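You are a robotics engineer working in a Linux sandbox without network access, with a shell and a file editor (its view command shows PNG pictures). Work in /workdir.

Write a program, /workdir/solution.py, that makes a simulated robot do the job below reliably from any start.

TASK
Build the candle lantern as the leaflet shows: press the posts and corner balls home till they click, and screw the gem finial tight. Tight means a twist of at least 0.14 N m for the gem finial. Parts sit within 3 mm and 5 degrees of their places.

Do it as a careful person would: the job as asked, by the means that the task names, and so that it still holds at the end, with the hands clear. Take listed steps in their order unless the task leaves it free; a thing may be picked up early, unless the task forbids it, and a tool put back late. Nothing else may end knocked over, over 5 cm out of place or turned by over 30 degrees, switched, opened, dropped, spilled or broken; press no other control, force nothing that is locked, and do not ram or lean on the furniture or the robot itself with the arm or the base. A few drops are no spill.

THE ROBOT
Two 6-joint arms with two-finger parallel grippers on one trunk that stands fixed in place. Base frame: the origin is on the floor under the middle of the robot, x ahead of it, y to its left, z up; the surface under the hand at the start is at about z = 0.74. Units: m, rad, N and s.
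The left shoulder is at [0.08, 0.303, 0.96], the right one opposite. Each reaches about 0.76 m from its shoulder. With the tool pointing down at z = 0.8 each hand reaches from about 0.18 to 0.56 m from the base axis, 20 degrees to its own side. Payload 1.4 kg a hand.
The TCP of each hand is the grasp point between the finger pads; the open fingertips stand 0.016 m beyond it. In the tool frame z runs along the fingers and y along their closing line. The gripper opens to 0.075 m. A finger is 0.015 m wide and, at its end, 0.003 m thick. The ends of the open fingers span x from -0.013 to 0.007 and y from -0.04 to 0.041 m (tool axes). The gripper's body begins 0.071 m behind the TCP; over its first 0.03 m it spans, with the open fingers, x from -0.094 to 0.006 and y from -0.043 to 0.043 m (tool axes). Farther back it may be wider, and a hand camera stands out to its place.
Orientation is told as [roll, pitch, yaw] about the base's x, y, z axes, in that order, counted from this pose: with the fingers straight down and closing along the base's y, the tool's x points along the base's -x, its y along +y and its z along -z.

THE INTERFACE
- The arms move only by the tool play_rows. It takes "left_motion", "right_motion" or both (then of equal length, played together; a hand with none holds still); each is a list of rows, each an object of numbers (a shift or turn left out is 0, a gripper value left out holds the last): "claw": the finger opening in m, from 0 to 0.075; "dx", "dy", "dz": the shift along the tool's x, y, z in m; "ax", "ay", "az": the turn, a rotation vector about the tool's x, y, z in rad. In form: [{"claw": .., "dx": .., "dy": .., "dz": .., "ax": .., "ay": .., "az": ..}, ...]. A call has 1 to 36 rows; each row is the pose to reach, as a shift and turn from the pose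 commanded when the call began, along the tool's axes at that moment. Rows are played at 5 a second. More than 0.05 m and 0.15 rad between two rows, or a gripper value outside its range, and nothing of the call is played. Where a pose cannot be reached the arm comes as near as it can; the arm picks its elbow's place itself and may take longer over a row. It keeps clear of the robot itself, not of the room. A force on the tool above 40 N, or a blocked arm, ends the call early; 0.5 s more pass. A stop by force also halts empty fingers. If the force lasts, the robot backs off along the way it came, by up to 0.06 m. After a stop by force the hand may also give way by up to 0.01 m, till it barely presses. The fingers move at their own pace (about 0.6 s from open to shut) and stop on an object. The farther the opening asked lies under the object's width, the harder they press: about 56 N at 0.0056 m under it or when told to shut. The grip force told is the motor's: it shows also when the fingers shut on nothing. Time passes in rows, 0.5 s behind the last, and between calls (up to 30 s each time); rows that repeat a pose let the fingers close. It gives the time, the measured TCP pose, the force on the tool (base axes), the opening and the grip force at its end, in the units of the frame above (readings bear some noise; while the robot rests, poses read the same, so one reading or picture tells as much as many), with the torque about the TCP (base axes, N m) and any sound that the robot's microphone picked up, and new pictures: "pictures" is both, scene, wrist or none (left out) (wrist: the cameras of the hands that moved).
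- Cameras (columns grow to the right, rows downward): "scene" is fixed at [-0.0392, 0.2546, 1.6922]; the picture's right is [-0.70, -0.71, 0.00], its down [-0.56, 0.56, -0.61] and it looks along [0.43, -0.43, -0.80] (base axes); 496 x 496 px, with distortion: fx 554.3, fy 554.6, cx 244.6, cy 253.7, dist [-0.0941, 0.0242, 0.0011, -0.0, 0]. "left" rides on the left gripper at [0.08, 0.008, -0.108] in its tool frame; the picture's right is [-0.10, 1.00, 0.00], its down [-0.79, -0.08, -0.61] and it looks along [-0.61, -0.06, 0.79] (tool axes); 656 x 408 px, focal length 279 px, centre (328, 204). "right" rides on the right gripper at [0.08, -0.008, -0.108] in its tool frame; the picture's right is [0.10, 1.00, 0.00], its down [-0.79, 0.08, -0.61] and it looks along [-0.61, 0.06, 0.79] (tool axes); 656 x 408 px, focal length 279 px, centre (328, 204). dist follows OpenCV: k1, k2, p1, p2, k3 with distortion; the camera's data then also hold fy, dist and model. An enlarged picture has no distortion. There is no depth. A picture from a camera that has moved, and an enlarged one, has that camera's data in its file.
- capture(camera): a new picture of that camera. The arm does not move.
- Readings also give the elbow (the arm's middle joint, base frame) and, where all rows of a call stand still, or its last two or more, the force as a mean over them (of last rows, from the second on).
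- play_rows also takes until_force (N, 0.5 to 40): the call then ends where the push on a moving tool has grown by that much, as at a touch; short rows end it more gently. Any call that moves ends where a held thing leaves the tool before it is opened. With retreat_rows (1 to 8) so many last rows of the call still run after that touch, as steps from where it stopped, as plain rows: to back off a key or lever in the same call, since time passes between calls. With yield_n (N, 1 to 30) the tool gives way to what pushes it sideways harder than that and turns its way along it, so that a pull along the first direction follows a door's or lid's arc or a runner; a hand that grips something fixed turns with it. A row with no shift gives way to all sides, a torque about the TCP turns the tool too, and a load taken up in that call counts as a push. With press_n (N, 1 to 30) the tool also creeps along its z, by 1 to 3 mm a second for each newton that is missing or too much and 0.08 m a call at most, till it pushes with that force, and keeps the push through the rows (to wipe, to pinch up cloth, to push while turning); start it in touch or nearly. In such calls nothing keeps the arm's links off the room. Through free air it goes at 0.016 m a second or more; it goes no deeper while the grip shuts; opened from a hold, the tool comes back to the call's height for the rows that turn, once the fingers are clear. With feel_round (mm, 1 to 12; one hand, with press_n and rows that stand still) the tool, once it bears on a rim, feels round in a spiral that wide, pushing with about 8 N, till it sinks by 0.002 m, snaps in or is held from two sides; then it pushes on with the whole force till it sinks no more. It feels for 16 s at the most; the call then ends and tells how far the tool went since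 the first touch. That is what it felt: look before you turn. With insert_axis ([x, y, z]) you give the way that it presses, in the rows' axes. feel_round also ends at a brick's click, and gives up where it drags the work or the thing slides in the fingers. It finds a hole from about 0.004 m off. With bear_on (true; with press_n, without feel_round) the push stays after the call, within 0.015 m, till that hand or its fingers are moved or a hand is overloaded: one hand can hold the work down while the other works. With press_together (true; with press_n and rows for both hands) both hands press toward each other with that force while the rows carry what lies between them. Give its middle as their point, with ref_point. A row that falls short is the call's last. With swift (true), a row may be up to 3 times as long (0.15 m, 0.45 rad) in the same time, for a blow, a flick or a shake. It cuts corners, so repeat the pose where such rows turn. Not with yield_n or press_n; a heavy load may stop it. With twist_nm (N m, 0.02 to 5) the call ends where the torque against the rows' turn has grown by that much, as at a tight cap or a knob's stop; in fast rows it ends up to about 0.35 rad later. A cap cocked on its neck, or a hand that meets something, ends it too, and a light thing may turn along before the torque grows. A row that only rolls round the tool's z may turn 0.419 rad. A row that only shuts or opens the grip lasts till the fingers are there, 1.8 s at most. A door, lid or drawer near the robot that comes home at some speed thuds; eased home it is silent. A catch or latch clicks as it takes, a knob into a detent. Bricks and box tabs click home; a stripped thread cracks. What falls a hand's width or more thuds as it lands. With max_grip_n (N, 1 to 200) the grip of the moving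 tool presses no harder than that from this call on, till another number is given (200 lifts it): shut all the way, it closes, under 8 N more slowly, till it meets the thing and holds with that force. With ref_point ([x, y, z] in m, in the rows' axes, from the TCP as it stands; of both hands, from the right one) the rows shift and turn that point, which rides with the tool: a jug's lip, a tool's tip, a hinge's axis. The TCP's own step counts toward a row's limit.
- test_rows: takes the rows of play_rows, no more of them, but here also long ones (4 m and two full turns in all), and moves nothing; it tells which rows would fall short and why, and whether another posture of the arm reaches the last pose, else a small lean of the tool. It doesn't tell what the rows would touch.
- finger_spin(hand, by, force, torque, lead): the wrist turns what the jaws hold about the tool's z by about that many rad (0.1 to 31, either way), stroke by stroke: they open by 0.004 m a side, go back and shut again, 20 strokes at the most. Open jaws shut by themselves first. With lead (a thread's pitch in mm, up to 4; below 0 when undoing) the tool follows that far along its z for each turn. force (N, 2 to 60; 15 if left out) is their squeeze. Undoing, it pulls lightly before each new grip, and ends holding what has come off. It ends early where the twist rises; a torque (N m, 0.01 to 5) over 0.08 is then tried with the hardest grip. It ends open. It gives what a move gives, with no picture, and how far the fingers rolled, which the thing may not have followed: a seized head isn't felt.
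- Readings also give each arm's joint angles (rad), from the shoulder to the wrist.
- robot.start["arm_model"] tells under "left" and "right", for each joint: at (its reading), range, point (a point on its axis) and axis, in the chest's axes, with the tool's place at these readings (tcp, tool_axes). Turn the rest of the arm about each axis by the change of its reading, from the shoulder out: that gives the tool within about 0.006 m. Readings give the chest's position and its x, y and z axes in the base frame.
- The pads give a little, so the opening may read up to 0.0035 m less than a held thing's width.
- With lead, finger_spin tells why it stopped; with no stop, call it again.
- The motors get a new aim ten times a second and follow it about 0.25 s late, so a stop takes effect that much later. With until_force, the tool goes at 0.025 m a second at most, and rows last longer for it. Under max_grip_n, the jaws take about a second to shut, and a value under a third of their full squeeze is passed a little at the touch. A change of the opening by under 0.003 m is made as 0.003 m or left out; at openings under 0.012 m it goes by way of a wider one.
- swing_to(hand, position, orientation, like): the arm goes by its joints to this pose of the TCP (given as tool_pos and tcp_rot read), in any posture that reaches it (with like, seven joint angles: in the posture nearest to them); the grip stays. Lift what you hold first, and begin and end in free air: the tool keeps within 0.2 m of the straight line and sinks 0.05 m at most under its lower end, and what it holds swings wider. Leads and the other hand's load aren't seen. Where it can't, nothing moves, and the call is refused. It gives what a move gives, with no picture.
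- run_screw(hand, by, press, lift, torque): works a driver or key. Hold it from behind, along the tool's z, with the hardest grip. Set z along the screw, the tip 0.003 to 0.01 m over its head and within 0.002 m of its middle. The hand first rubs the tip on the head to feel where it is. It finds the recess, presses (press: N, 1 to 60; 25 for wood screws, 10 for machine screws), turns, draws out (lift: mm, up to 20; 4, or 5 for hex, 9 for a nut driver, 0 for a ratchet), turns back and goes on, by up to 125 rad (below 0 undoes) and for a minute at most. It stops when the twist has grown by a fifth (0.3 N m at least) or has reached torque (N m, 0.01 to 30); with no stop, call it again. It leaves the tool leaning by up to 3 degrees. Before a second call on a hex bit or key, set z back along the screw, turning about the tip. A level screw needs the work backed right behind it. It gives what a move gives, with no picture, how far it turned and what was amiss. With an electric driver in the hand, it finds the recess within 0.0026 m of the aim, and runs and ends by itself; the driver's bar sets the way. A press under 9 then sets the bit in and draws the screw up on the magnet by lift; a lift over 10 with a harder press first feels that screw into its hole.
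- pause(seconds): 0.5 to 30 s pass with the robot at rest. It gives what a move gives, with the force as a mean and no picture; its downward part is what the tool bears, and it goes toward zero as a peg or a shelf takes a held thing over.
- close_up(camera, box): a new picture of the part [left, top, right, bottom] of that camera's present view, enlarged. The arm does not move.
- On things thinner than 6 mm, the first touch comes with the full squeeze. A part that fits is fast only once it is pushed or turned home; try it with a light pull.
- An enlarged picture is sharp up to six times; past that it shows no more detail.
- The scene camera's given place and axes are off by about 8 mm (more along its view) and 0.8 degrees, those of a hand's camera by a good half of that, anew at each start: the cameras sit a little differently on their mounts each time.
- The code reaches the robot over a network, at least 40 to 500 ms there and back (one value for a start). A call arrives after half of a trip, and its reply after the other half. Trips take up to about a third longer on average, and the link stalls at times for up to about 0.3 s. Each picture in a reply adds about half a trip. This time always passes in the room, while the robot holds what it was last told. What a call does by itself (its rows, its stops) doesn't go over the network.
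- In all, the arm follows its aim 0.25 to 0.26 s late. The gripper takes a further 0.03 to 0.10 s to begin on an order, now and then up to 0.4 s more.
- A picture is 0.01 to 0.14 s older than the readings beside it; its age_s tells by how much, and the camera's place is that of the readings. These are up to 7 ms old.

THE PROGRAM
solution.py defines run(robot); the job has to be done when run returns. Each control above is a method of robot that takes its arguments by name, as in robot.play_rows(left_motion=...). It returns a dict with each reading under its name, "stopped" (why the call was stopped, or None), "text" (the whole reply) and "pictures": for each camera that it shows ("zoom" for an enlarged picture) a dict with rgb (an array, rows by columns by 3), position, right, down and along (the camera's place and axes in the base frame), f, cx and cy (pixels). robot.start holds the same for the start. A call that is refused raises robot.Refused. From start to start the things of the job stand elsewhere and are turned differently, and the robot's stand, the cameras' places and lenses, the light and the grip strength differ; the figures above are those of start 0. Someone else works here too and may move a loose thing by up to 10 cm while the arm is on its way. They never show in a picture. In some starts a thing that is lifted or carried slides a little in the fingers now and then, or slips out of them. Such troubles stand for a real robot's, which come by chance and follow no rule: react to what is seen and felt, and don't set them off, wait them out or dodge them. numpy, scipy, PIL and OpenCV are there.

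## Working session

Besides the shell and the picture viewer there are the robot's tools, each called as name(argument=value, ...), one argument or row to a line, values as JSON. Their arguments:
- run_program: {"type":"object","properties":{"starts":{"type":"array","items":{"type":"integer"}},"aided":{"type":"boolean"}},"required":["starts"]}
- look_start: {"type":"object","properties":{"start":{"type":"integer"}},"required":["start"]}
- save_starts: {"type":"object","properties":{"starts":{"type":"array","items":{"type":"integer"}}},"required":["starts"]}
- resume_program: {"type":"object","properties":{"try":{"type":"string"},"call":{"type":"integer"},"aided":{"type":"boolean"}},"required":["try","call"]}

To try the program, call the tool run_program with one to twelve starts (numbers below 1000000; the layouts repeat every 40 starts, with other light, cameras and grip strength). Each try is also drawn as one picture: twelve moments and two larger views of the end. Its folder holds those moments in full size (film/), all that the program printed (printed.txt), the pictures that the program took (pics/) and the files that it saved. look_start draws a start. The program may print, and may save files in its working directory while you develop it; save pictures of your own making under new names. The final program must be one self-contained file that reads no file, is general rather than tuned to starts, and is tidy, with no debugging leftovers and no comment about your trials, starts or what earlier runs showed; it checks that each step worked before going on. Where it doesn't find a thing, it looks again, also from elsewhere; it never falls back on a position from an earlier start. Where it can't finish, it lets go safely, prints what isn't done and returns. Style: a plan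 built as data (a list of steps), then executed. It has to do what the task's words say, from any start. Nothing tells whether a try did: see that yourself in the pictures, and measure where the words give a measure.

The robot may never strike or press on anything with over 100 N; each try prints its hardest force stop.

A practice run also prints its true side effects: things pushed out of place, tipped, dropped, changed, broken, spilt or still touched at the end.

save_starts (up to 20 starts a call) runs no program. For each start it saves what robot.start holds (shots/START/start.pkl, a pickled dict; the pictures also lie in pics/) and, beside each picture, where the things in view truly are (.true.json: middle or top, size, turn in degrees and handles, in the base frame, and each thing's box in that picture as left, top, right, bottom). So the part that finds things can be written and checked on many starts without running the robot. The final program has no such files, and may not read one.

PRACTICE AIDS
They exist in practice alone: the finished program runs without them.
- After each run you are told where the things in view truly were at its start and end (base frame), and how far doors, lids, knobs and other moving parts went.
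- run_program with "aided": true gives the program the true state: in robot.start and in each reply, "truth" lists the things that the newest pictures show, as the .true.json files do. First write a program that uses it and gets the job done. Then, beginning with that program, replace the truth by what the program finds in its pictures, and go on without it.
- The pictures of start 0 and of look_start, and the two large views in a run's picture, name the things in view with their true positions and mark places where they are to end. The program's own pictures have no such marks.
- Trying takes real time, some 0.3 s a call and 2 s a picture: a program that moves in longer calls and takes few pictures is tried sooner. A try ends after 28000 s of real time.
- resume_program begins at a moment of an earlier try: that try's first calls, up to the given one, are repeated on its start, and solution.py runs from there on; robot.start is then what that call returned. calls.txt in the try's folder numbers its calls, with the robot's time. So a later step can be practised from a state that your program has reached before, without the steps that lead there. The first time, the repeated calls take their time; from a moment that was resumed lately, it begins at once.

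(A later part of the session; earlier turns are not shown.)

run_program(
  starts=[58,48,64,65,66,67,69,80,81,82],
)

```text
start 58: the program ran to its end; ended at 1793 s after 1237 calls; force stops 0; side effects: none; picture: runs/038_start58/film.png
truly, at the start (base frame, m): lantern plinth middle [0.516, -0.041, 0.753], turned -111.0 degrees; mirror pane middle [0.348, 0.239, 0.797], turned -92.0 degrees; lattice pane middle [0.416, 0.236, 0.797], turned -92.0 degrees; lattice pane middle [0.484, 0.234, 0.797], turned -92.0 degrees; lattice pane middle [0.552, 0.232, 0.797], turned -92.0 degrees; candle cup middle [0.368, -0.217, 0.76], turned 178.0 degrees; battery candle middle [0.355, -0.328, 0.781], turned -90.0 degrees; top frame middle [0.493, -0.233, 0.759], turned 98.0 degrees; lantern roof middle [0.535, -0.414, 0.774], turned -90.0 degrees; grooved post middle [0.345, 0.119, 0.808], turned -92.0 degrees; grooved post middle [0.413, 0.116, 0.808], turned -92.0 degrees; grooved post middle [0.481, 0.114, 0.808], turned -92.0 degrees; grooved post middle [0.549, 0.112, 0.808], turned -92.0 degrees; gem finial middle [0.35, -0.438, 0.76], turned -90.0 degrees; corner ball middle [0.294, -0.214, 0.75], turned 157.0 degrees; corner ball middle [0.336, -0.276, 0.758], turned -66.0 degrees
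truly, at the end (base frame, m): lantern plinth middle [0.327, -0.097, 0.753], turned -89.0 degrees; mirror pane middle [0.376, -0.097, 0.809], turned -89.0 degrees; lattice pane middle [0.326, -0.047, 0.809], turned 1.0 degrees; lattice pane middle [0.327, -0.147, 0.809], turned 1.0 degrees; lattice pane middle [0.276, -0.098, 0.809], turned -89.0 degrees; candle cup middle [0.328, -0.098, 0.772], turned -160.0 degrees; battery candle middle [0.328, -0.098, 0.797], turned 159.0 degrees; top frame middle [0.327, -0.097, 0.871], turned -179.0 degrees; lantern roof middle [0.327, -0.098, 0.895], turned -89.0 degrees; grooved post middle [0.376, -0.047, 0.808], turned 1.0 degrees; grooved post middle [0.378, -0.147, 0.808], turned -179.0 degrees; grooved post middle [0.276, -0.048, 0.808], turned -89.0 degrees; grooved post middle [0.278, -0.148, 0.808], turned -178.0 degrees; gem finial middle [0.327, -0.098, 0.924], turned 74.0 degrees; corner ball middle [0.274, -0.151, 0.885], turned -144.0 degrees; corner ball middle [0.273, -0.045, 0.885], turned -34.0 degrees
calls 1237 done 20

start 48: the program ran to its end; ended at 2239 s after 1638 calls; force stops 0; side effects: none; picture: runs/038_start48/film.png
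truly, at the start (base frame, m): lantern plinth middle [0.507, 0.039, 0.753], turned 124.0 degrees; mirror pane middle [0.39, 0.328, 0.797], turned -88.0 degrees; lattice pane middle [0.458, 0.33, 0.797], turned -88.0 degrees; lattice pane middle [0.526, 0.333, 0.797], turned -88.0 degrees; lattice pane middle [0.594, 0.335, 0.797], turned -88.0 degrees; candle cup middle [0.363, -0.141, 0.76], turned 26.0 degrees; battery candle middle [0.423, -0.218, 0.781], turned 30.0 degrees; top frame middle [0.553, -0.175, 0.759], turned -90.0 degrees; lantern roof middle [0.583, -0.312, 0.774], turned -90.0 degrees; grooved post middle [0.397, 0.208, 0.808], turned -88.0 degrees; grooved post middle [0.464, 0.21, 0.808], turned -88.0 degrees; grooved post middle [0.532, 0.213, 0.808], turned -88.0 degrees; grooved post middle [0.6, 0.215, 0.808], turned -88.0 degrees; gem finial middle [0.346, -0.326, 0.755], turned 180.0 degrees; corner ball middle [0.431, -0.155, 0.758], turned -70.0 degrees; corner ball middle [0.46, -0.299, 0.758], turned 31.0 degrees
truly, at the end (base frame, m): lantern plinth middle [0.393, 0.068, 0.753], turned 114.0 degrees; lattice pane middle [0.413, 0.021, 0.809], turned -156.0 degrees; lattice pane middle [0.347, 0.047, 0.809], turned 114.0 degrees; top frame middle [0.393, 0.069, 0.871], turned -66.0 degrees; lantern roof middle [0.393, 0.069, 0.895], turned -65.0 degrees; grooved post middle [0.327, 0.093, 0.808], turned 113.0 degrees; grooved post middle [0.367, 0.002, 0.808], turned -156.0 degrees; gem finial middle [0.393, 0.069, 0.924], turned 103.0 degrees; corner ball middle [0.42, 0.138, 0.885], turned 65.0 degrees; corner ball middle [0.323, 0.096, 0.885], turned -98.0 degrees; corner ball middle [0.366, -0.001, 0.885], turned 53.0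 degrees; corner ball middle [0.463, 0.041, 0.885], turned 159.0 degrees
calls 1638 done 20 939 ball 1 is not where it should be; 1051 ball 3 is not where it should be; 1322 finial is not where it should be

start 64: the program ran to its end; ended at 2367 s after 1450 calls; force stops 0; side effects: none; picture: runs/038_start64/film.png
truly, at the start (base frame, m): lantern plinth middle [0.485, -0.224, 0.753], turned -144.0 degrees; mirror pane middle [0.379, 0.089, 0.797], turned -92.0 degrees; lattice pane middle [0.447, 0.087, 0.797], turned -92.0 degrees; lattice pane middle [0.514, 0.085, 0.797], turned -92.0 degrees; lattice pane middle [0.582, 0.083, 0.797], turned -92.0 degrees; candle cup middle [0.403, -0.395, 0.76], turned -90.0 degrees; battery candle middle [0.438, -0.485, 0.781], turned -4.0 degrees; top frame middle [0.553, -0.425, 0.759], turned -90.0 degrees; lantern roof middle [0.583, -0.562, 0.774], turned -90.0 degrees; grooved post middle [0.376, -0.031, 0.808], turned -92.0 degrees; grooved post middle [0.444, -0.033, 0.808], turned -92.0 degrees; grooved post middle [0.512, -0.035, 0.808], turned -92.0 degrees; grooved post middle [0.58, -0.037, 0.808], turned -92.0 degrees; gem finial middle [0.439, -0.543, 0.76], turned 37.0 degrees; corner ball middle [0.327, -0.477, 0.75], turned -166.0 degrees; corner ball middle [0.471, -0.601, 0.758], turned 25.0 degrees
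truly, at the end (base frame, m): lantern plinth middle [0.391, -0.226, 0.753], turned -157.0 degrees; lattice pane middle [0.371, -0.18, 0.809], turned -157.0 degrees; lattice pane middle [0.411, -0.272, 0.809], turned -157.0 degrees; top frame middle [0.391, -0.226, 0.871], turned -68.0 degrees; lantern roof middle [0.391, -0.226, 0.895], turned -69.0 degrees; grooved post middle [0.417, -0.16, 0.808], turned 113.0 degrees; grooved post middle [0.456, -0.252, 0.808], turned -67.0 degrees; grooved post middle [0.325, -0.2, 0.808], turned -67.0 degrees; gem finial middle [0.391, -0.226, 0.924], turned 89.0 degrees; corner ball middle [0.362, -0.295, 0.885], turned -162.0 degrees; corner ball middle [0.322, -0.197, 0.885], turned -71.0 degrees; corner ball middle [0.42, -0.157, 0.885], turned -134.0 degrees; corner ball middle [0.46, -0.255, 0.885], turned 95.0 degrees; roof board middle [0.508, -0.48, 0.758], turned -90.0 degrees
calls 1450 done 20 994 ball 3 is not where it should be

start 65: the program ran to its end; ended at 1828 s after 1548 calls; force stops 0; side effects: none; picture: runs/038_start65/film.png
truly, at the start (base frame, m): lantern plinth middle [0.441, 0.042, 0.753], turned 92.0 degrees; mirror pane middle [0.411, 0.31, 0.797], turned -88.0 degrees; lattice pane middle [0.479, 0.312, 0.797], turned -88.0 degrees; lattice pane middle [0.547, 0.313, 0.797], turned -88.0 degrees; lattice pane middle [0.615, 0.315, 0.797], turned -88.0 degrees; candle cup middle [0.399, -0.114, 0.76], turned -120.0 degrees; battery candle middle [0.416, -0.208, 0.781], turned 135.0 degrees; top frame middle [0.53, -0.134, 0.759], turned -11.0 degrees; lantern roof middle [0.597, -0.369, 0.773], turned 19.0 degrees; grooved post middle [0.416, 0.19, 0.808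], turned -88.0 degrees; grooved post middle [0.484, 0.192, 0.808], turned -88.0 degrees; grooved post middle [0.552, 0.194, 0.808], turned -88.0 degrees; grooved post middle [0.62, 0.195, 0.808], turned -88.0 degrees; gem finial middle [0.36, -0.283, 0.76], turned -127.0 degrees; corner ball middle [0.479, -0.237, 0.758], turned -157.0 degrees; corner ball middle [0.555, -0.259, 0.758], turned -86.0 degrees
truly, at the end (base frame, m): lantern plinth middle [0.389, 0.06, 0.753], turned 79.0 degrees; lattice pane middle [0.38, 0.01, 0.809], turned 169.0 degrees; lattice pane middle [0.341, 0.07, 0.809], turned 79.0 degrees; top frame middle [0.39, 0.06, 0.871], turned -11.0 degrees; lantern roof middle [0.39, 0.06, 0.895], turned 79.0 degrees; grooved post middle [0.35, 0.118, 0.808], turned 79.0 degrees; grooved post middle [0.331, 0.02, 0.808], turned 169.0 degrees; gem finial middle [0.39, 0.06, 0.924], turned 13.0 degrees; corner ball middle [0.452, 0.102, 0.885], turned 35.0 degrees; corner ball middle [0.328, 0.018, 0.885], turned 171.0 degrees; corner ball middle [0.432, -0.002, 0.885], turned 62.0 degrees; corner ball middle [0.348, 0.122, 0.885], turned -177.0 degrees
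calls 1548 done 20 1113 no camera shows seat for ball 1

start 66: the program ran to its end; ended at 1469 s after 1285 calls; force stops 0; side effects: none; picture: runs/038_start66/film.png
truly, at the start (base frame, m): lantern plinth middle [0.386, -0.153, 0.753], turned 59.0 degrees; mirror pane middle [0.293, 0.132, 0.797], turned -91.0 degrees; lattice pane middle [0.361, 0.131, 0.797], turned -91.0 degrees; lattice pane middle [0.429, 0.13, 0.797], turned -91.0 degrees; lattice pane middle [0.497, 0.129, 0.797], turned -91.0 degrees; candle cup middle [0.248, -0.305, 0.758], turned 142.0 degrees; battery candle middle [0.347, -0.511, 0.781], turned -7.0 degrees; top frame middle [0.453, -0.375, 0.759], turned -90.0 degrees; lantern roof middle [0.496, -0.542, 0.774], turned -81.0 degrees; grooved post middle [0.292, 0.012, 0.808], turned -91.0 degrees; grooved post middle [0.36, 0.011, 0.808], turned -91.0 degrees; grooved post middle [0.428, 0.01, 0.808], turned -91.0 degrees; grooved post middle [0.496, 0.009, 0.808], turned -91.0 degrees; gem finial middle [0.292, -0.498, 0.76], turned 6.0 degrees; corner ball middle [0.412, -0.586, 0.75], turned -11.0 degrees; corner ball middle [0.416, -0.467, 0.758], turned 170.0 degrees
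truly, at the end (base frame, m): lantern plinth middle [0.388, -0.15, 0.753], turned 60.0 degrees; mirror pane middle [0.432, -0.175, 0.809], turned -120.0 degrees; lattice pane middle [0.414, -0.108, 0.809], turned 150.0 degrees; lattice pane middle [0.364, -0.194, 0.809], turned 151.0 degrees; lattice pane middle [0.346, -0.125, 0.809], turned -120.0 degrees; candle cup middle [0.387, -0.151, 0.772], turned 128.0 degrees; battery candle middle [0.387, -0.151, 0.797], turned 68.0 degrees; top frame middle [0.388, -0.15, 0.871], turned 60.0 degrees; lantern roof middle [0.388, -0.151, 0.895], turned -30.0 degrees; grooved post middle [0.457, -0.132, 0.808], turned 150.0 degrees; grooved post middle [0.407, -0.219, 0.808], turned 150.0 degrees; grooved post middle [0.37, -0.082, 0.808], turned -120.0 degrees; grooved post middle [0.32, -0.169, 0.808], turned -120.0 degrees; gem finial middle [0.388, -0.151, 0.924], turned -137.0 degrees; corner ball middle [0.461, -0.131, 0.885], turned 125.0 degrees; corner ball middle [0.407, -0.223, 0.885], turned -87.0 degrees
calls 1285 done 20

start 67: the program ran to its end; ended at 1826 s after 1459 calls; force stops 0; side effects: none; picture: runs/038_start67/film.png
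truly, at the start (base frame, m): lantern plinth middle [0.346, -0.103, 0.753], turned 120.0 degrees; mirror pane middle [0.299, 0.189, 0.797], turned -93.0 degrees; lattice pane middle [0.367, 0.186, 0.797], turned -93.0 degrees; lattice pane middle [0.434, 0.182, 0.797], turned -93.0 degrees; lattice pane middle [0.502, 0.178, 0.797], turned -93.0 degrees; candle cup middle [0.27, -0.267, 0.76], turned -152.0 degrees; battery candle middle [0.405, -0.56, 0.759], turned -6.0 degrees; top frame middle [0.453, -0.325, 0.759], turned -90.0 degrees; lantern roof middle [0.504, -0.45, 0.774], turned 99.0 degrees; grooved post middle [0.294, 0.07, 0.808], turned -93.0 degrees; grooved post middle [0.361, 0.066, 0.808], turned -93.0 degrees; grooved post middle [0.429, 0.062, 0.808], turned -93.0 degrees; grooved post middle [0.497, 0.058, 0.808], turned -93.0 degrees; gem finial middle [0.24, -0.474, 0.755], turned 41.0 degrees; corner ball middle [0.417, -0.433, 0.758], turned -74.0 degrees; corner ball middle [0.37, -0.457, 0.758], turned -43.0 degrees
truly, at the end (base frame, m): lantern plinth middle [0.346, -0.102, 0.753], turned 120.0 degrees; mirror pane middle [0.389, -0.078, 0.809], turned -60.0 degrees; lattice pane middle [0.322, -0.058, 0.809], turned -150.0 degrees; lattice pane middle [0.302, -0.126, 0.809], turned -60.0 degrees; candle cup middle [0.345, -0.102, 0.772], turned 117.0 degrees; battery candle middle [0.344, -0.101, 0.797], turned -129.0 degrees; top frame middle [0.346, -0.101, 0.871], turned 29.0 degrees; lantern roof middle [0.346, -0.101, 0.895], turned 120.0 degrees; grooved post middle [0.364, -0.034, 0.808], turned -151.0 degrees; grooved post middle [0.414, -0.12, 0.808], turned -150.0 degrees; grooved post middle [0.277, -0.083, 0.808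], turned -61.0 degrees; grooved post middle [0.327, -0.17, 0.808], turned -150.0 degrees; gem finial middle [0.346, -0.101, 0.924], turned -28.0 degrees; corner ball middle [0.274, -0.081, 0.885], turned -180.0 degrees; corner ball middle [0.366, -0.029, 0.885], turned -163.0 degrees; corner ball middle [0.325, -0.174, 0.885], turned -88.0 degrees
calls 1459 done 20 1131 roof is not where it should be; 1207 finial is not where it should be

start 69: the program ran to its end; ended at 1462 s after 1203 calls; force stops 0; side effects: none; picture: runs/038_start69/film.png
truly, at the start (base frame, m): lantern plinth middle [0.325, -0.12, 0.753], turned -61.0 degrees; mirror pane middle [0.241, 0.157, 0.797], turned -86.0 degrees; lattice pane middle [0.309, 0.162, 0.797], turned -86.0 degrees; lattice pane middle [0.376, 0.167, 0.797], turned -86.0 degrees; lattice pane middle [0.444, 0.172, 0.797], turned -86.0 degrees; candle cup middle [0.268, -0.288, 0.76], turned -122.0 degrees; battery candle middle [0.209, -0.361, 0.781], turned -84.0 degrees; top frame middle [0.403, -0.325, 0.759], turned -90.0 degrees; lantern roof middle [0.436, -0.452, 0.774], turned 7.0 degrees; grooved post middle [0.252, 0.037, 0.808], turned -86.0 degrees; grooved post middle [0.319, 0.042, 0.808], turned -86.0 degrees; grooved post middle [0.387, 0.048, 0.808], turned -86.0 degrees; grooved post middle [0.455, 0.053, 0.808], turned -86.0 degrees; gem finial middle [0.189, -0.477, 0.755], turned 133.0 degrees; corner ball middle [0.291, -0.43, 0.758], turned 69.0 degrees; corner ball middle [0.284, -0.381, 0.758], turned -153.0 degrees
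truly, at the end (base frame, m): lantern plinth middle [0.318, -0.136, 0.753], turned -63.0 degrees; lattice pane middle [0.341, -0.18, 0.809], turned -153.0 degrees; lattice pane middle [0.274, -0.159, 0.809], turned -63.0 degrees; top frame middle [0.318, -0.136, 0.871], turned 27.0 degrees; lantern roof middle [0.318, -0.136, 0.895], turned -153.0 degrees; grooved post middle [0.385, -0.157, 0.808], turned -153.0 degrees; grooved post middle [0.251, -0.114, 0.808], turned 27.0 degrees; grooved post middle [0.296, -0.203, 0.808], turned -153.0 degrees; gem finial middle [0.318, -0.136, 0.924], turned -39.0 degrees; corner ball middle [0.294, -0.207, 0.885], turned 141.0 degrees; corner ball middle [0.247, -0.112, 0.885], turned -126.0 degrees; corner ball middle [0.342, -0.065, 0.885], turned -118.0 degrees; corner ball middle [0.389, -0.16, 0.885], turned -49.0 degrees; roof board middle [0.358, -0.38, 0.758], turned -90.0 degrees
calls 1203 done 20 355 seat for mirror has moved

start 80: the program ran to its end; ended at 1471 s after 1274 calls; force stops 0; side effects: none; picture: runs/038_start80/film.png
truly, at the start (base frame, m): lantern plinth middle [0.487, -0.206, 0.753], turned -164.0 degrees; mirror pane middle [0.289, 0.076, 0.797], turned -88.0 degrees; lattice pane middle [0.357, 0.078, 0.797], turned -88.0 degrees; lattice pane middle [0.425, 0.081, 0.797], turned -88.0 degrees; lattice pane middle [0.493, 0.084, 0.797], turned -88.0 degrees; candle cup middle [0.275, -0.359, 0.76], turned 64.0 degrees; battery candle middle [0.289, -0.499, 0.781], turned -176.0 degrees; top frame middle [0.437, -0.395, 0.759], turned -15.0 degrees; lantern roof middle [0.483, -0.562, 0.774], turned -90.0 degrees; grooved post middle [0.296, -0.044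, 0.808], turned -88.0 degrees; grooved post middle [0.364, -0.041, 0.808], turned -88.0 degrees; grooved post middle [0.432, -0.038, 0.808], turned -88.0 degrees; grooved post middle [0.5, -0.035, 0.808], turned -88.0 degrees; gem finial middle [0.298, -0.585, 0.76], turned -90.0 degrees; corner ball middle [0.246, -0.549, 0.751], turned 23.0 degrees; corner ball middle [0.358, -0.52, 0.758], turned 5.0 degrees
truly, at the end (base frame, m): lantern plinth middle [0.377, -0.222, 0.753], turned -152.0 degrees; mirror pane middle [0.42, -0.198, 0.809], turned 118.0 degrees; lattice pane middle [0.354, -0.178, 0.809], turned -152.0 degrees; lattice pane middle [0.402, -0.266, 0.809], turned -151.0 degrees; lattice pane middle [0.333, -0.247, 0.809], turned -62.0 degrees; candle cup middle [0.377, -0.223, 0.772], turned 3.0 degrees; battery candle middle [0.378, -0.222, 0.797], turned -122.0 degrees; top frame middle [0.377, -0.222, 0.871], turned 29.0 degrees; lantern roof middle [0.376, -0.222, 0.895], turned -61.0 degrees; grooved post middle [0.397, -0.155, 0.808], turned 118.0 degrees; grooved post middle [0.445, -0.243, 0.808], turned 119.0 degrees; grooved post middle [0.309, -0.202, 0.808], turned -62.0 degrees; grooved post middle [0.357, -0.29, 0.808], turned -152.0 degrees; gem finial middle [0.376, -0.222, 0.924], turned 16.0 degrees; corner ball middle [0.398, -0.15, 0.885], turned -141.0 degrees; corner ball middle [0.449, -0.243, 0.885], turned 64.0 degrees
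calls 1274 done 20

start 81: the program ran to its end; ended at 680 s after 505 calls; force stops 0; side effects: none; picture: runs/038_start81/film.png
truly, at the start (base frame, m): lantern plinth middle [0.4, -0.217, 0.753], turned -141.0 degrees; mirror pane middle [0.356, 0.061, 0.797], turned -85.0 degrees; lattice pane middle [0.424, 0.067, 0.797], turned -85.0 degrees; lattice pane middle [0.492, 0.072, 0.797], turned -85.0 degrees; lattice pane middle [0.56, 0.077, 0.797], turned -85.0 degrees; candle cup middle [0.353, -0.395, 0.76], turned -90.0 degrees; battery candle middle [0.353, -0.475, 0.781], turned -90.0 degrees; top frame middle [0.503, -0.425, 0.759], turned -90.0 degrees; lantern roof middle [0.533, -0.562, 0.774], turned -90.0 degrees; grooved post middle [0.367, -0.058, 0.808], turned -85.0 degrees; grooved post middle [0.435, -0.053, 0.808], turned -85.0 degrees; grooved post middle [0.503, -0.048, 0.808], turned -85.0 degrees; grooved post middle [0.571, -0.042, 0.808], turned -85.0 degrees; gem finial middle [0.315, -0.529, 0.76], turned -54.0 degrees; corner ball middle [0.268, -0.476, 0.75], turned 72.0 degrees; corner ball middle [0.448, -0.645, 0.75], turned -109.0 degrees
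truly, at the end (base frame, m): lantern plinth middle [0.399, -0.217, 0.753], turned -142.0 degrees; mirror pane middle [0.424, -0.681, 0.753], turned 137.0 degrees; lattice pane middle [0.424, 0.067, 0.797], turned -85.0 degrees; lattice pane middle [0.492, 0.072, 0.797], turned -85.0 degrees; lattice pane middle [0.56, 0.077, 0.797], turned -85.0 degrees; candle cup middle [0.398, -0.216, 0.772], turned 154.0 degrees; battery candle middle [0.397, -0.216, 0.797], turned -157.0 degrees; top frame middle [0.503, -0.425, 0.759], turned -90.0 degrees; lantern roof middle [0.533, -0.562, 0.774], turned -90.0 degrees; grooved post middle [0.407, -0.146, 0.808], turned 128.0 degrees; grooved post middle [0.469, -0.225, 0.808], turned -51.0 degrees; grooved post middle [0.329, -0.209, 0.808], turned -52.0 degrees; grooved post middle [0.391, -0.287, 0.808], turned -51.0 degrees; gem finial middle [0.315, -0.529, 0.76], turned -54.0 degrees; corner ball middle [0.268, -0.476, 0.75], turned 72.0 degrees; corner ball middle [0.45, -0.643, 0.75], turned -106.0 degrees
STOP mirror pane at the back no camera shows the seat for the mirror
While clearing the right hand: the mirror is not where it should be.
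calls 505 done 8 305 no camera shows seat for mirror; 322 no camera shows seat for mirror; 339 no camera shows seat for mirror; 356 no camera shows seat for mirror; 373 no camera shows seat for mirror; 390 no camera shows seat for mirror; 407 no camera shows seat for mirror; 425 no camera shows seat for mirror; 442 no camera shows seat for mirror; 459 no camera shows seat for mirror; 476 no camera shows seat for m

start 82: the program ran to its end; ended at 1886 s after 1448 calls; force stops 0; side effects: none; picture: runs/038_start82/film.png
truly, at the start (base frame, m): lantern plinth middle [0.4, -0.069, 0.753], turned -82.0 degrees; mirror pane middle [0.326, 0.182, 0.797], turned -88.0 degrees; lattice pane middle [0.394, 0.184, 0.797], turned -88.0 degrees; lattice pane middle [0.462, 0.186, 0.797], turned -88.0 degrees; lattice pane middle [0.53, 0.188, 0.797], turned -88.0 degrees; candle cup middle [0.343, -0.502, 0.76], turned 61.0 degrees; battery candle middle [0.478, -0.48, 0.781], turned -25.0 degrees; top frame middle [0.48, -0.285, 0.759], turned 88.0 degrees; lantern roof middle [0.564, -0.488, 0.774], turned 5.0 degrees; grooved post middle [0.331, 0.062, 0.808], turned -88.0 degrees; grooved post middle [0.399, 0.064, 0.808], turned -88.0 degrees; grooved post middle [0.467, 0.066, 0.808], turned -88.0 degrees; grooved post middle [0.535, 0.068, 0.808], turned -88.0 degrees; gem finial middle [0.314, -0.419, 0.76], turned -87.0 degrees; corner ball middle [0.507, -0.398, 0.758], turned 72.0 degrees; corner ball middle [0.266, -0.358, 0.75], turned 103.0 degrees
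truly, at the end (base frame, m): lantern plinth middle [0.341, -0.077, 0.753], turned -70.0 degrees; mirror pane middle [0.388, -0.059, 0.809], turned -70.0 degrees; lattice pane middle [0.324, -0.03, 0.809], turned 20.0 degrees; lattice pane middle [0.359, -0.123, 0.809], turned -160.0 degrees; lattice pane middle [0.294, -0.094, 0.809], turned -70.0 degrees; candle cup middle [0.34, -0.077, 0.772], turned 124.0 degrees; top frame middle [0.34, -0.076, 0.871], turned -70.0 degrees; lantern roof middle [0.34, -0.077, 0.895], turned 20.0 degrees; grooved post middle [0.37, -0.012, 0.808], turned 20.0 degrees; grooved post middle [0.405, -0.106, 0.808], turned -159.0 degrees; grooved post middle [0.277, -0.047, 0.808], turned -70.0 degrees; grooved post middle [0.312, -0.141, 0.808], turned -160.0 degrees; gem finial middle [0.34, -0.077, 0.924], turned -44.0 degrees; corner ball middle [0.273, -0.045, 0.885], turned -119.0 degrees; corner ball middle [0.372, -0.009, 0.885], turned 70.0 degrees; corner ball middle [0.408, -0.108, 0.885], turned -114.0 degrees
calls 1448 done 20 650 fingers do not get round pane 2; 661 pane 2 is not where it should be
```

```bash
cd /workdir && cat dev/lg.sh && W=150 dev/lg.sh 38 81 270 345 | head -120
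```

```text
#!/bin/bash
# lg.sh RUN START [from] [to] [grep -v pattern]
f=/workdir/runs/$(printf %03d $1)_start$2/log.txt; [ -f $f ] || f=$(ls /workdir/runs/$(printf %03d $1)_*/log.txt | head -1)
awk -v a=${3:-0} -v b=${4:-99999} '{if(substr($1,1,1)=="["){n=substr($1,2)+0} if(n>=a&&n<=b)print}' $f | sed -E 's/^\[([0-9]+) [0-9]+ [0-9]+s\]/\1/; s/ +/ /g; s/play_rows/pl/; s/measure/m/' | grep -Ev "${5:-^$}" | cut -c1-${W:-170}
270 pl r 13 [-1.42 0.61 -2.68 -0.05 0.49 -0.07] F[ 2. -2. 0.] T[0.04 0.06 0.02] w17.1 
270 DOWN [ 0.47 0.8 2.03 -0.19 0. 0.44]
271 pl r 13 [ 1.46 1.87 0.85 -0.31 0.32 -0.04] F[ 5. -2. 1.] T[0.09 0.08 0.06] w17.1 {'heard': 'snap'}
271 PUSHED 18 [ 0.26 0.65 1.07 -0.48 -0.06 0.69] True
272 m r post 4 True sup 0.68 seen 0.58 surp 3 moved [-0. 0.5 0. 0.3 0. 0. ] z1.9
273 m r plinth True sup 0.82 seen 0.47 surp 1 moved [-0.2 0.9 0.1 0. -0. 0.1] z2.3
273 IN [-0.07 -0.32 0.54 -0.18 0.06 0.53]
274 pl r 2 [0. 0. 0. 0. 0. 0.] F[ 1. 0. -1.] T[ 0.01 -0.04 -0.04] w25.1 
275 pl r 7 [-14.61 3.51 -47.8 0.09 -0.25 -0.37] F[-4. 2. -2.] T[-0.01 -0.08 -0.07] w25.1 
276 m r plinth True sup 0.81 seen 0.48 surp 2 moved [-0.9 -0.1 -0.5 0. 0.1 -0.9] z2.6
277 m r post 4 True sup 0.81 seen 0.73 surp 0 moved [-0.1 -0.3 0.3 0. -0. 0.1] z2.3
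277 SEATED [True] [ 0.02 -0.1 0.11 0.04 -0.02 0.09]
277 CHECKPOINT mirror pane at the back
278 FETCH mirror right cost 1.1 tilt 12 [-17.2 0. 81.45] slant 0
279 pl r 13 [-160.79 259.8 124.73 -22.44 22.81 -49.83] F[-6. -6. -2.] T[ 0.06 -0.01 0.02] w16.3 
280 m r rack True sup 0.69 seen 0.32 surp 3 moved [-1.1 -1.8 -0.2 -0.3 0.2 0.1] z1.4
281 m r mirror True sup 0.59 seen 0.74 surp 4 moved [ 1. -0.4 -0.8 0. -2.6 -0.3] z2.2
282 m r right True sup 0.81 seen 1.00 surp 0 moved [-0. 0. -0. -0. -0. -0.] z2.6
283 pl r 3 [ 1.34 2.95 21.95 1.94 0.65 -0.06] F[2. 1. 2.] T[0. 0.09 0.02] w16.3 
284 m r mirror True sup 0.67 seen 0.73 surp 2 moved [-1. 0.2 -0.7 -0.1 0.3 0.2] z2.1
285 m r right True sup 0.80 seen 1.00 surp 0 moved [ 0. 0. -0. 0. -0. -0.] z2.6
286 pl r 6 [ 0.44 -0.94 42.35 -0.06 0.06 0.18] F[ 1. -1. 1.] T[-0.01 0.07 0.03] w16.3 
287 pl r 2 [0. 0. 0. 0. 0. 0.] F[-1. -0. 1.] T[0.02 0. 0.04] w2.3 
288 pl r 6 [ -7.19 0.2 -34.59 0.13 0.17 0.28] F[ 4. 4. -1.] T[ 0.03 -0.06 0. ] w2.3 
289 m r mirror True sup 0.76 seen 0.50 surp 0 moved [ 0.1 0.3 -0.2 0.2 -0. 0.1] z1.7
290 m r mirror True sup 0.77 seen 0.49 surp 0 moved [ 0. -0.1 -0.1 -0. -0. 0. ] z1.7
290 PLACE costs [0.7 3.51]
292 pl r 24 [ 194.17 -55.36 -143.77 28.01 0.6 143.95] F[4. 2. 2.] T[-0.01 0.03 -0.01] w2.3 
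292 LOOKOUTS 597 [4.52 4.55 5.09 5.29]
294 pl l 26 [ 221.3 -674.85 -35.46 56.73 -68.39 130.96] F[-12. 5. -4.] T[-0.01 -0.06 0.09] w14.4 
296 m r mirror True sup 0.74 seen 0.53 surp 0 moved [-0.1 -0. -0.1 0. 0. -0.1] z1.8
297 m r plinth True sup 0.78 seen 0.29 surp 2 moved [ 0.7 0.5 -0.8 -0.1 -0. 0. ] z2.9
298 m r post 1 True sup 0.77 seen 0.67 surp 0 moved [-0.1 0. 0.2 0. -0. -0. ] z4.5
299 m r post 2 True sup 0.71 seen 0.24 surp 1 moved [ 0. 0.1 0.1 0. -0.1 0.3] z4.5
300 m l plinth None sup 0.05 seen 0.19 surp -1 moved [-0. 0. 0. 0. 0. -0.] z3.2
301 m l post 1 False sup 0.18 seen 0.70 surp -1 moved [ 0. 0. 0. 0. 0. -0.] z2.9
302 m l post 2 False sup 0.07 seen 0.69 surp -1 moved [ 0. -0. -0. -0. 0. -0.] z3.7
303 m l mirror False sup 0.16 seen 0.75 surp -1 moved [ 0. 0. 0. -0. 0. -0.] z3.2
304 m l mirror False sup 0.21 seen 0.78 surp -1 moved [ 0. 0. 0. 0. -0. -0.] z3.2
304 ALIGN [-4.67 0.94 21. 0.81 -0.62 -0.22] doubt 17.21
305 pl r 1 [-0.78 -1.4 1.91 0.19 0.14 0.31] F[-3. -0. -1.] T[ 0.02 -0.03 0.01] w2.3 
305 TROUBLE mirror pane at the back : no camera shows the seat for the mirror
306 m r mirror True sup 0.78 seen 0.51 surp 0 moved [ 0.1 0. -0.6 0. -0. -0. ] z1.8
306 PLACE costs [2.8 3.83]
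307 pl l 26 [ 185.97 -259.79 -628.68 -56.17 68.76 -129.3 ] F[3. 4. 2.] T[-0.03 -0.02 0. ] w14.4 
309 pl r 3 [-2.58 4.25 0.27 0.52 -0.39 -0.51] F[-3. -1. -1.] T[ 0.06 0. -0.02] w2.3 
309 LOOKOUTS 603 [5.34 5.5 6.31 6.6 ]
311 pl l 22 [ 179.31 -591.16 76.3 66.2 -36.56 103.96] F[-0. -0. 1.] T[-0.02 0.02 0.01] w14.4 
313 m r mirror True sup 0.75 seen 0.51 surp 0 moved [-0.1 0.1 0.4 -0.1 -0.1 -0. ] z1.8
314 m r plinth True sup 0.80 seen 0.30 surp 1 moved [-0. 0.5 -0.5 -0. 0. 0.1] z3.0
315 m r post 1 True sup 0.76 seen 0.62 surp 1 moved [-0.2 -0. 0.1 -0. 0.1 -0. ] z4.5
316 m r post 2 True sup 0.81 seen 0.46 surp 1 moved [ 0.1 0. 0.1 0. 0.1 -0.2] z4.5
317 m l plinth False sup 0.06 seen 0.59 surp -1 moved [ 0. 0. 0. -0. -0. -0.] z3.0
318 m l post 1 False sup 0.44 seen 0.69 surp -1 moved [ 0. -0. -0. -0. 0. -0.] z2.8
319 m l post 2 False sup 0.09 seen 0.64 surp -1 moved [ 0. 0. 0. -0. -0. 0.] z3.6
320 m l mirror False sup 0.18 seen 0.84 surp -1 moved [ 0. 0. -0. 0. 0. -0.] z3.7
321 m l mirror False sup 0.16 seen 0.88 surp -1 moved [ 0. 0. 0. 0. 0. -0.] z3.7
321 ALIGN [ 0.47 -0.91 20.32 0.17 -0.26 -0.6 ] doubt 17.23
322 pl r 1 [-0.11 -0.15 -0.24 -0.04 -0.06 0.06] F[-3. -1. -1.] T[ 0.01 0.01 -0.03] w2.3 
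322 TROUBLE mirror pane at the back : no camera shows the seat for the mirror
323 m r mirror True sup 0.76 seen 0.52 surp 0 moved [-0. 0. -0.1 0. 0. -0. ] z1.8
323 PLACE costs [3.58 4.92]
324 pl l 22 [ 200.09 -137.14 -574.62 -66.04 36.94 -104. ] F[-1. -3. -1.] T[ 0.04 -0.05 -0.02] w14.4 
326 pl r 29 [ -30.13 0.09 8.11 -37.05 0.39 -176.73] F[3. 1. 1.] T[-0.08 0.02 -0.01] w2.3 
326 LOOKOUTS 572 [5.95 6.64 6.72 7.27]
328 pl l 30 [ 255.13 -628.54 -17.97 67.54 -74.06 167.24] F[-2. 0. 1.] T[-0.01 0.07 0.03] w14.4 
330 m r mirror True sup 0.75 seen 0.50 surp 0 moved [-0.4 0.7 -0.2 0.1 0.1 -0.1] z1.8
331 m r plinth True sup 0.85 seen 0.35 surp 1 moved [-0.4 -1. -0.6 -0. 0. -0.2] z2.8
332 m r post 1 True sup 0.66 seen 0.18 surp 0 moved [ 0.1 0. 0. -0. 0. 0. ] z4.5
333 m r post 2 True sup 0.77 seen 0.63 surp 0 moved [ 0.1 0. 0.2 -0.1 -0. 0. ] z4.5
334 m l plinth False sup 0.12 seen 0.55 surp -1 moved [ 0. 0. -0. -0. 0. 0.] z2.8
335 m l post 1 False sup 0.19 seen 0.59 surp -1 moved [ 0. 0. 0. -0. -0. -0.] z4.3
336 m l post 2 False sup 0.06 seen 0.78 surp -1 moved [ 0. 0. -0. -0. -0. 0.] z4.5
337 m l mirror False sup 0.18 seen 0.81 surp -1 moved [ 0. 0. 0. -0. -0. 0.] z3.3
338 m l mirror False sup 0.27 seen 0.70 surp -1 moved [ 0. -0. -0. -0. 0. -0.] z3.3
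338 ALIGN [ 2.91 0.93 18.54 -0.15 -0.24 -0.29] doubt 17.25
339 pl r 1 [ 0.41 0.51 0.5 -0.08 -0.04 0.16] F[ 0. 0. -0.] T[ 0.01 0.01 -0.02] w2.3 
339 TROUBLE mirror pane at the back : no camera shows the seat for the mirror
340 m r mirror True sup 0.75 seen 0.48 surp 0 moved [ 0.1 -0.3 -0.8 -0.4 -0.3 0.3] z1.8
340 PLACE costs [ 4.99 1000002.24]
341 pl l 30 [-104.5 -432.74 -509.85 -67.31 74.01 -167.54] F[ 2. 2. -0.] T[-0.04 -0.04 -0.06] w14.4 
343 pl r 28 [-33.99 2.53 6.88 36.85 -0.15 176.17] F[5. 2. 0.] T[-0.04 0.07 0.02] w2.3 
343 LOOKOUTS 588 [4.8 5.44 5.61 5.68]
345 pl l 25 [ 183.93 -662. -36.84 44.44 -68.47 126.7 ] F[-5. 2. -2.] T[0.02 0.04 0.02] w14.4 
```

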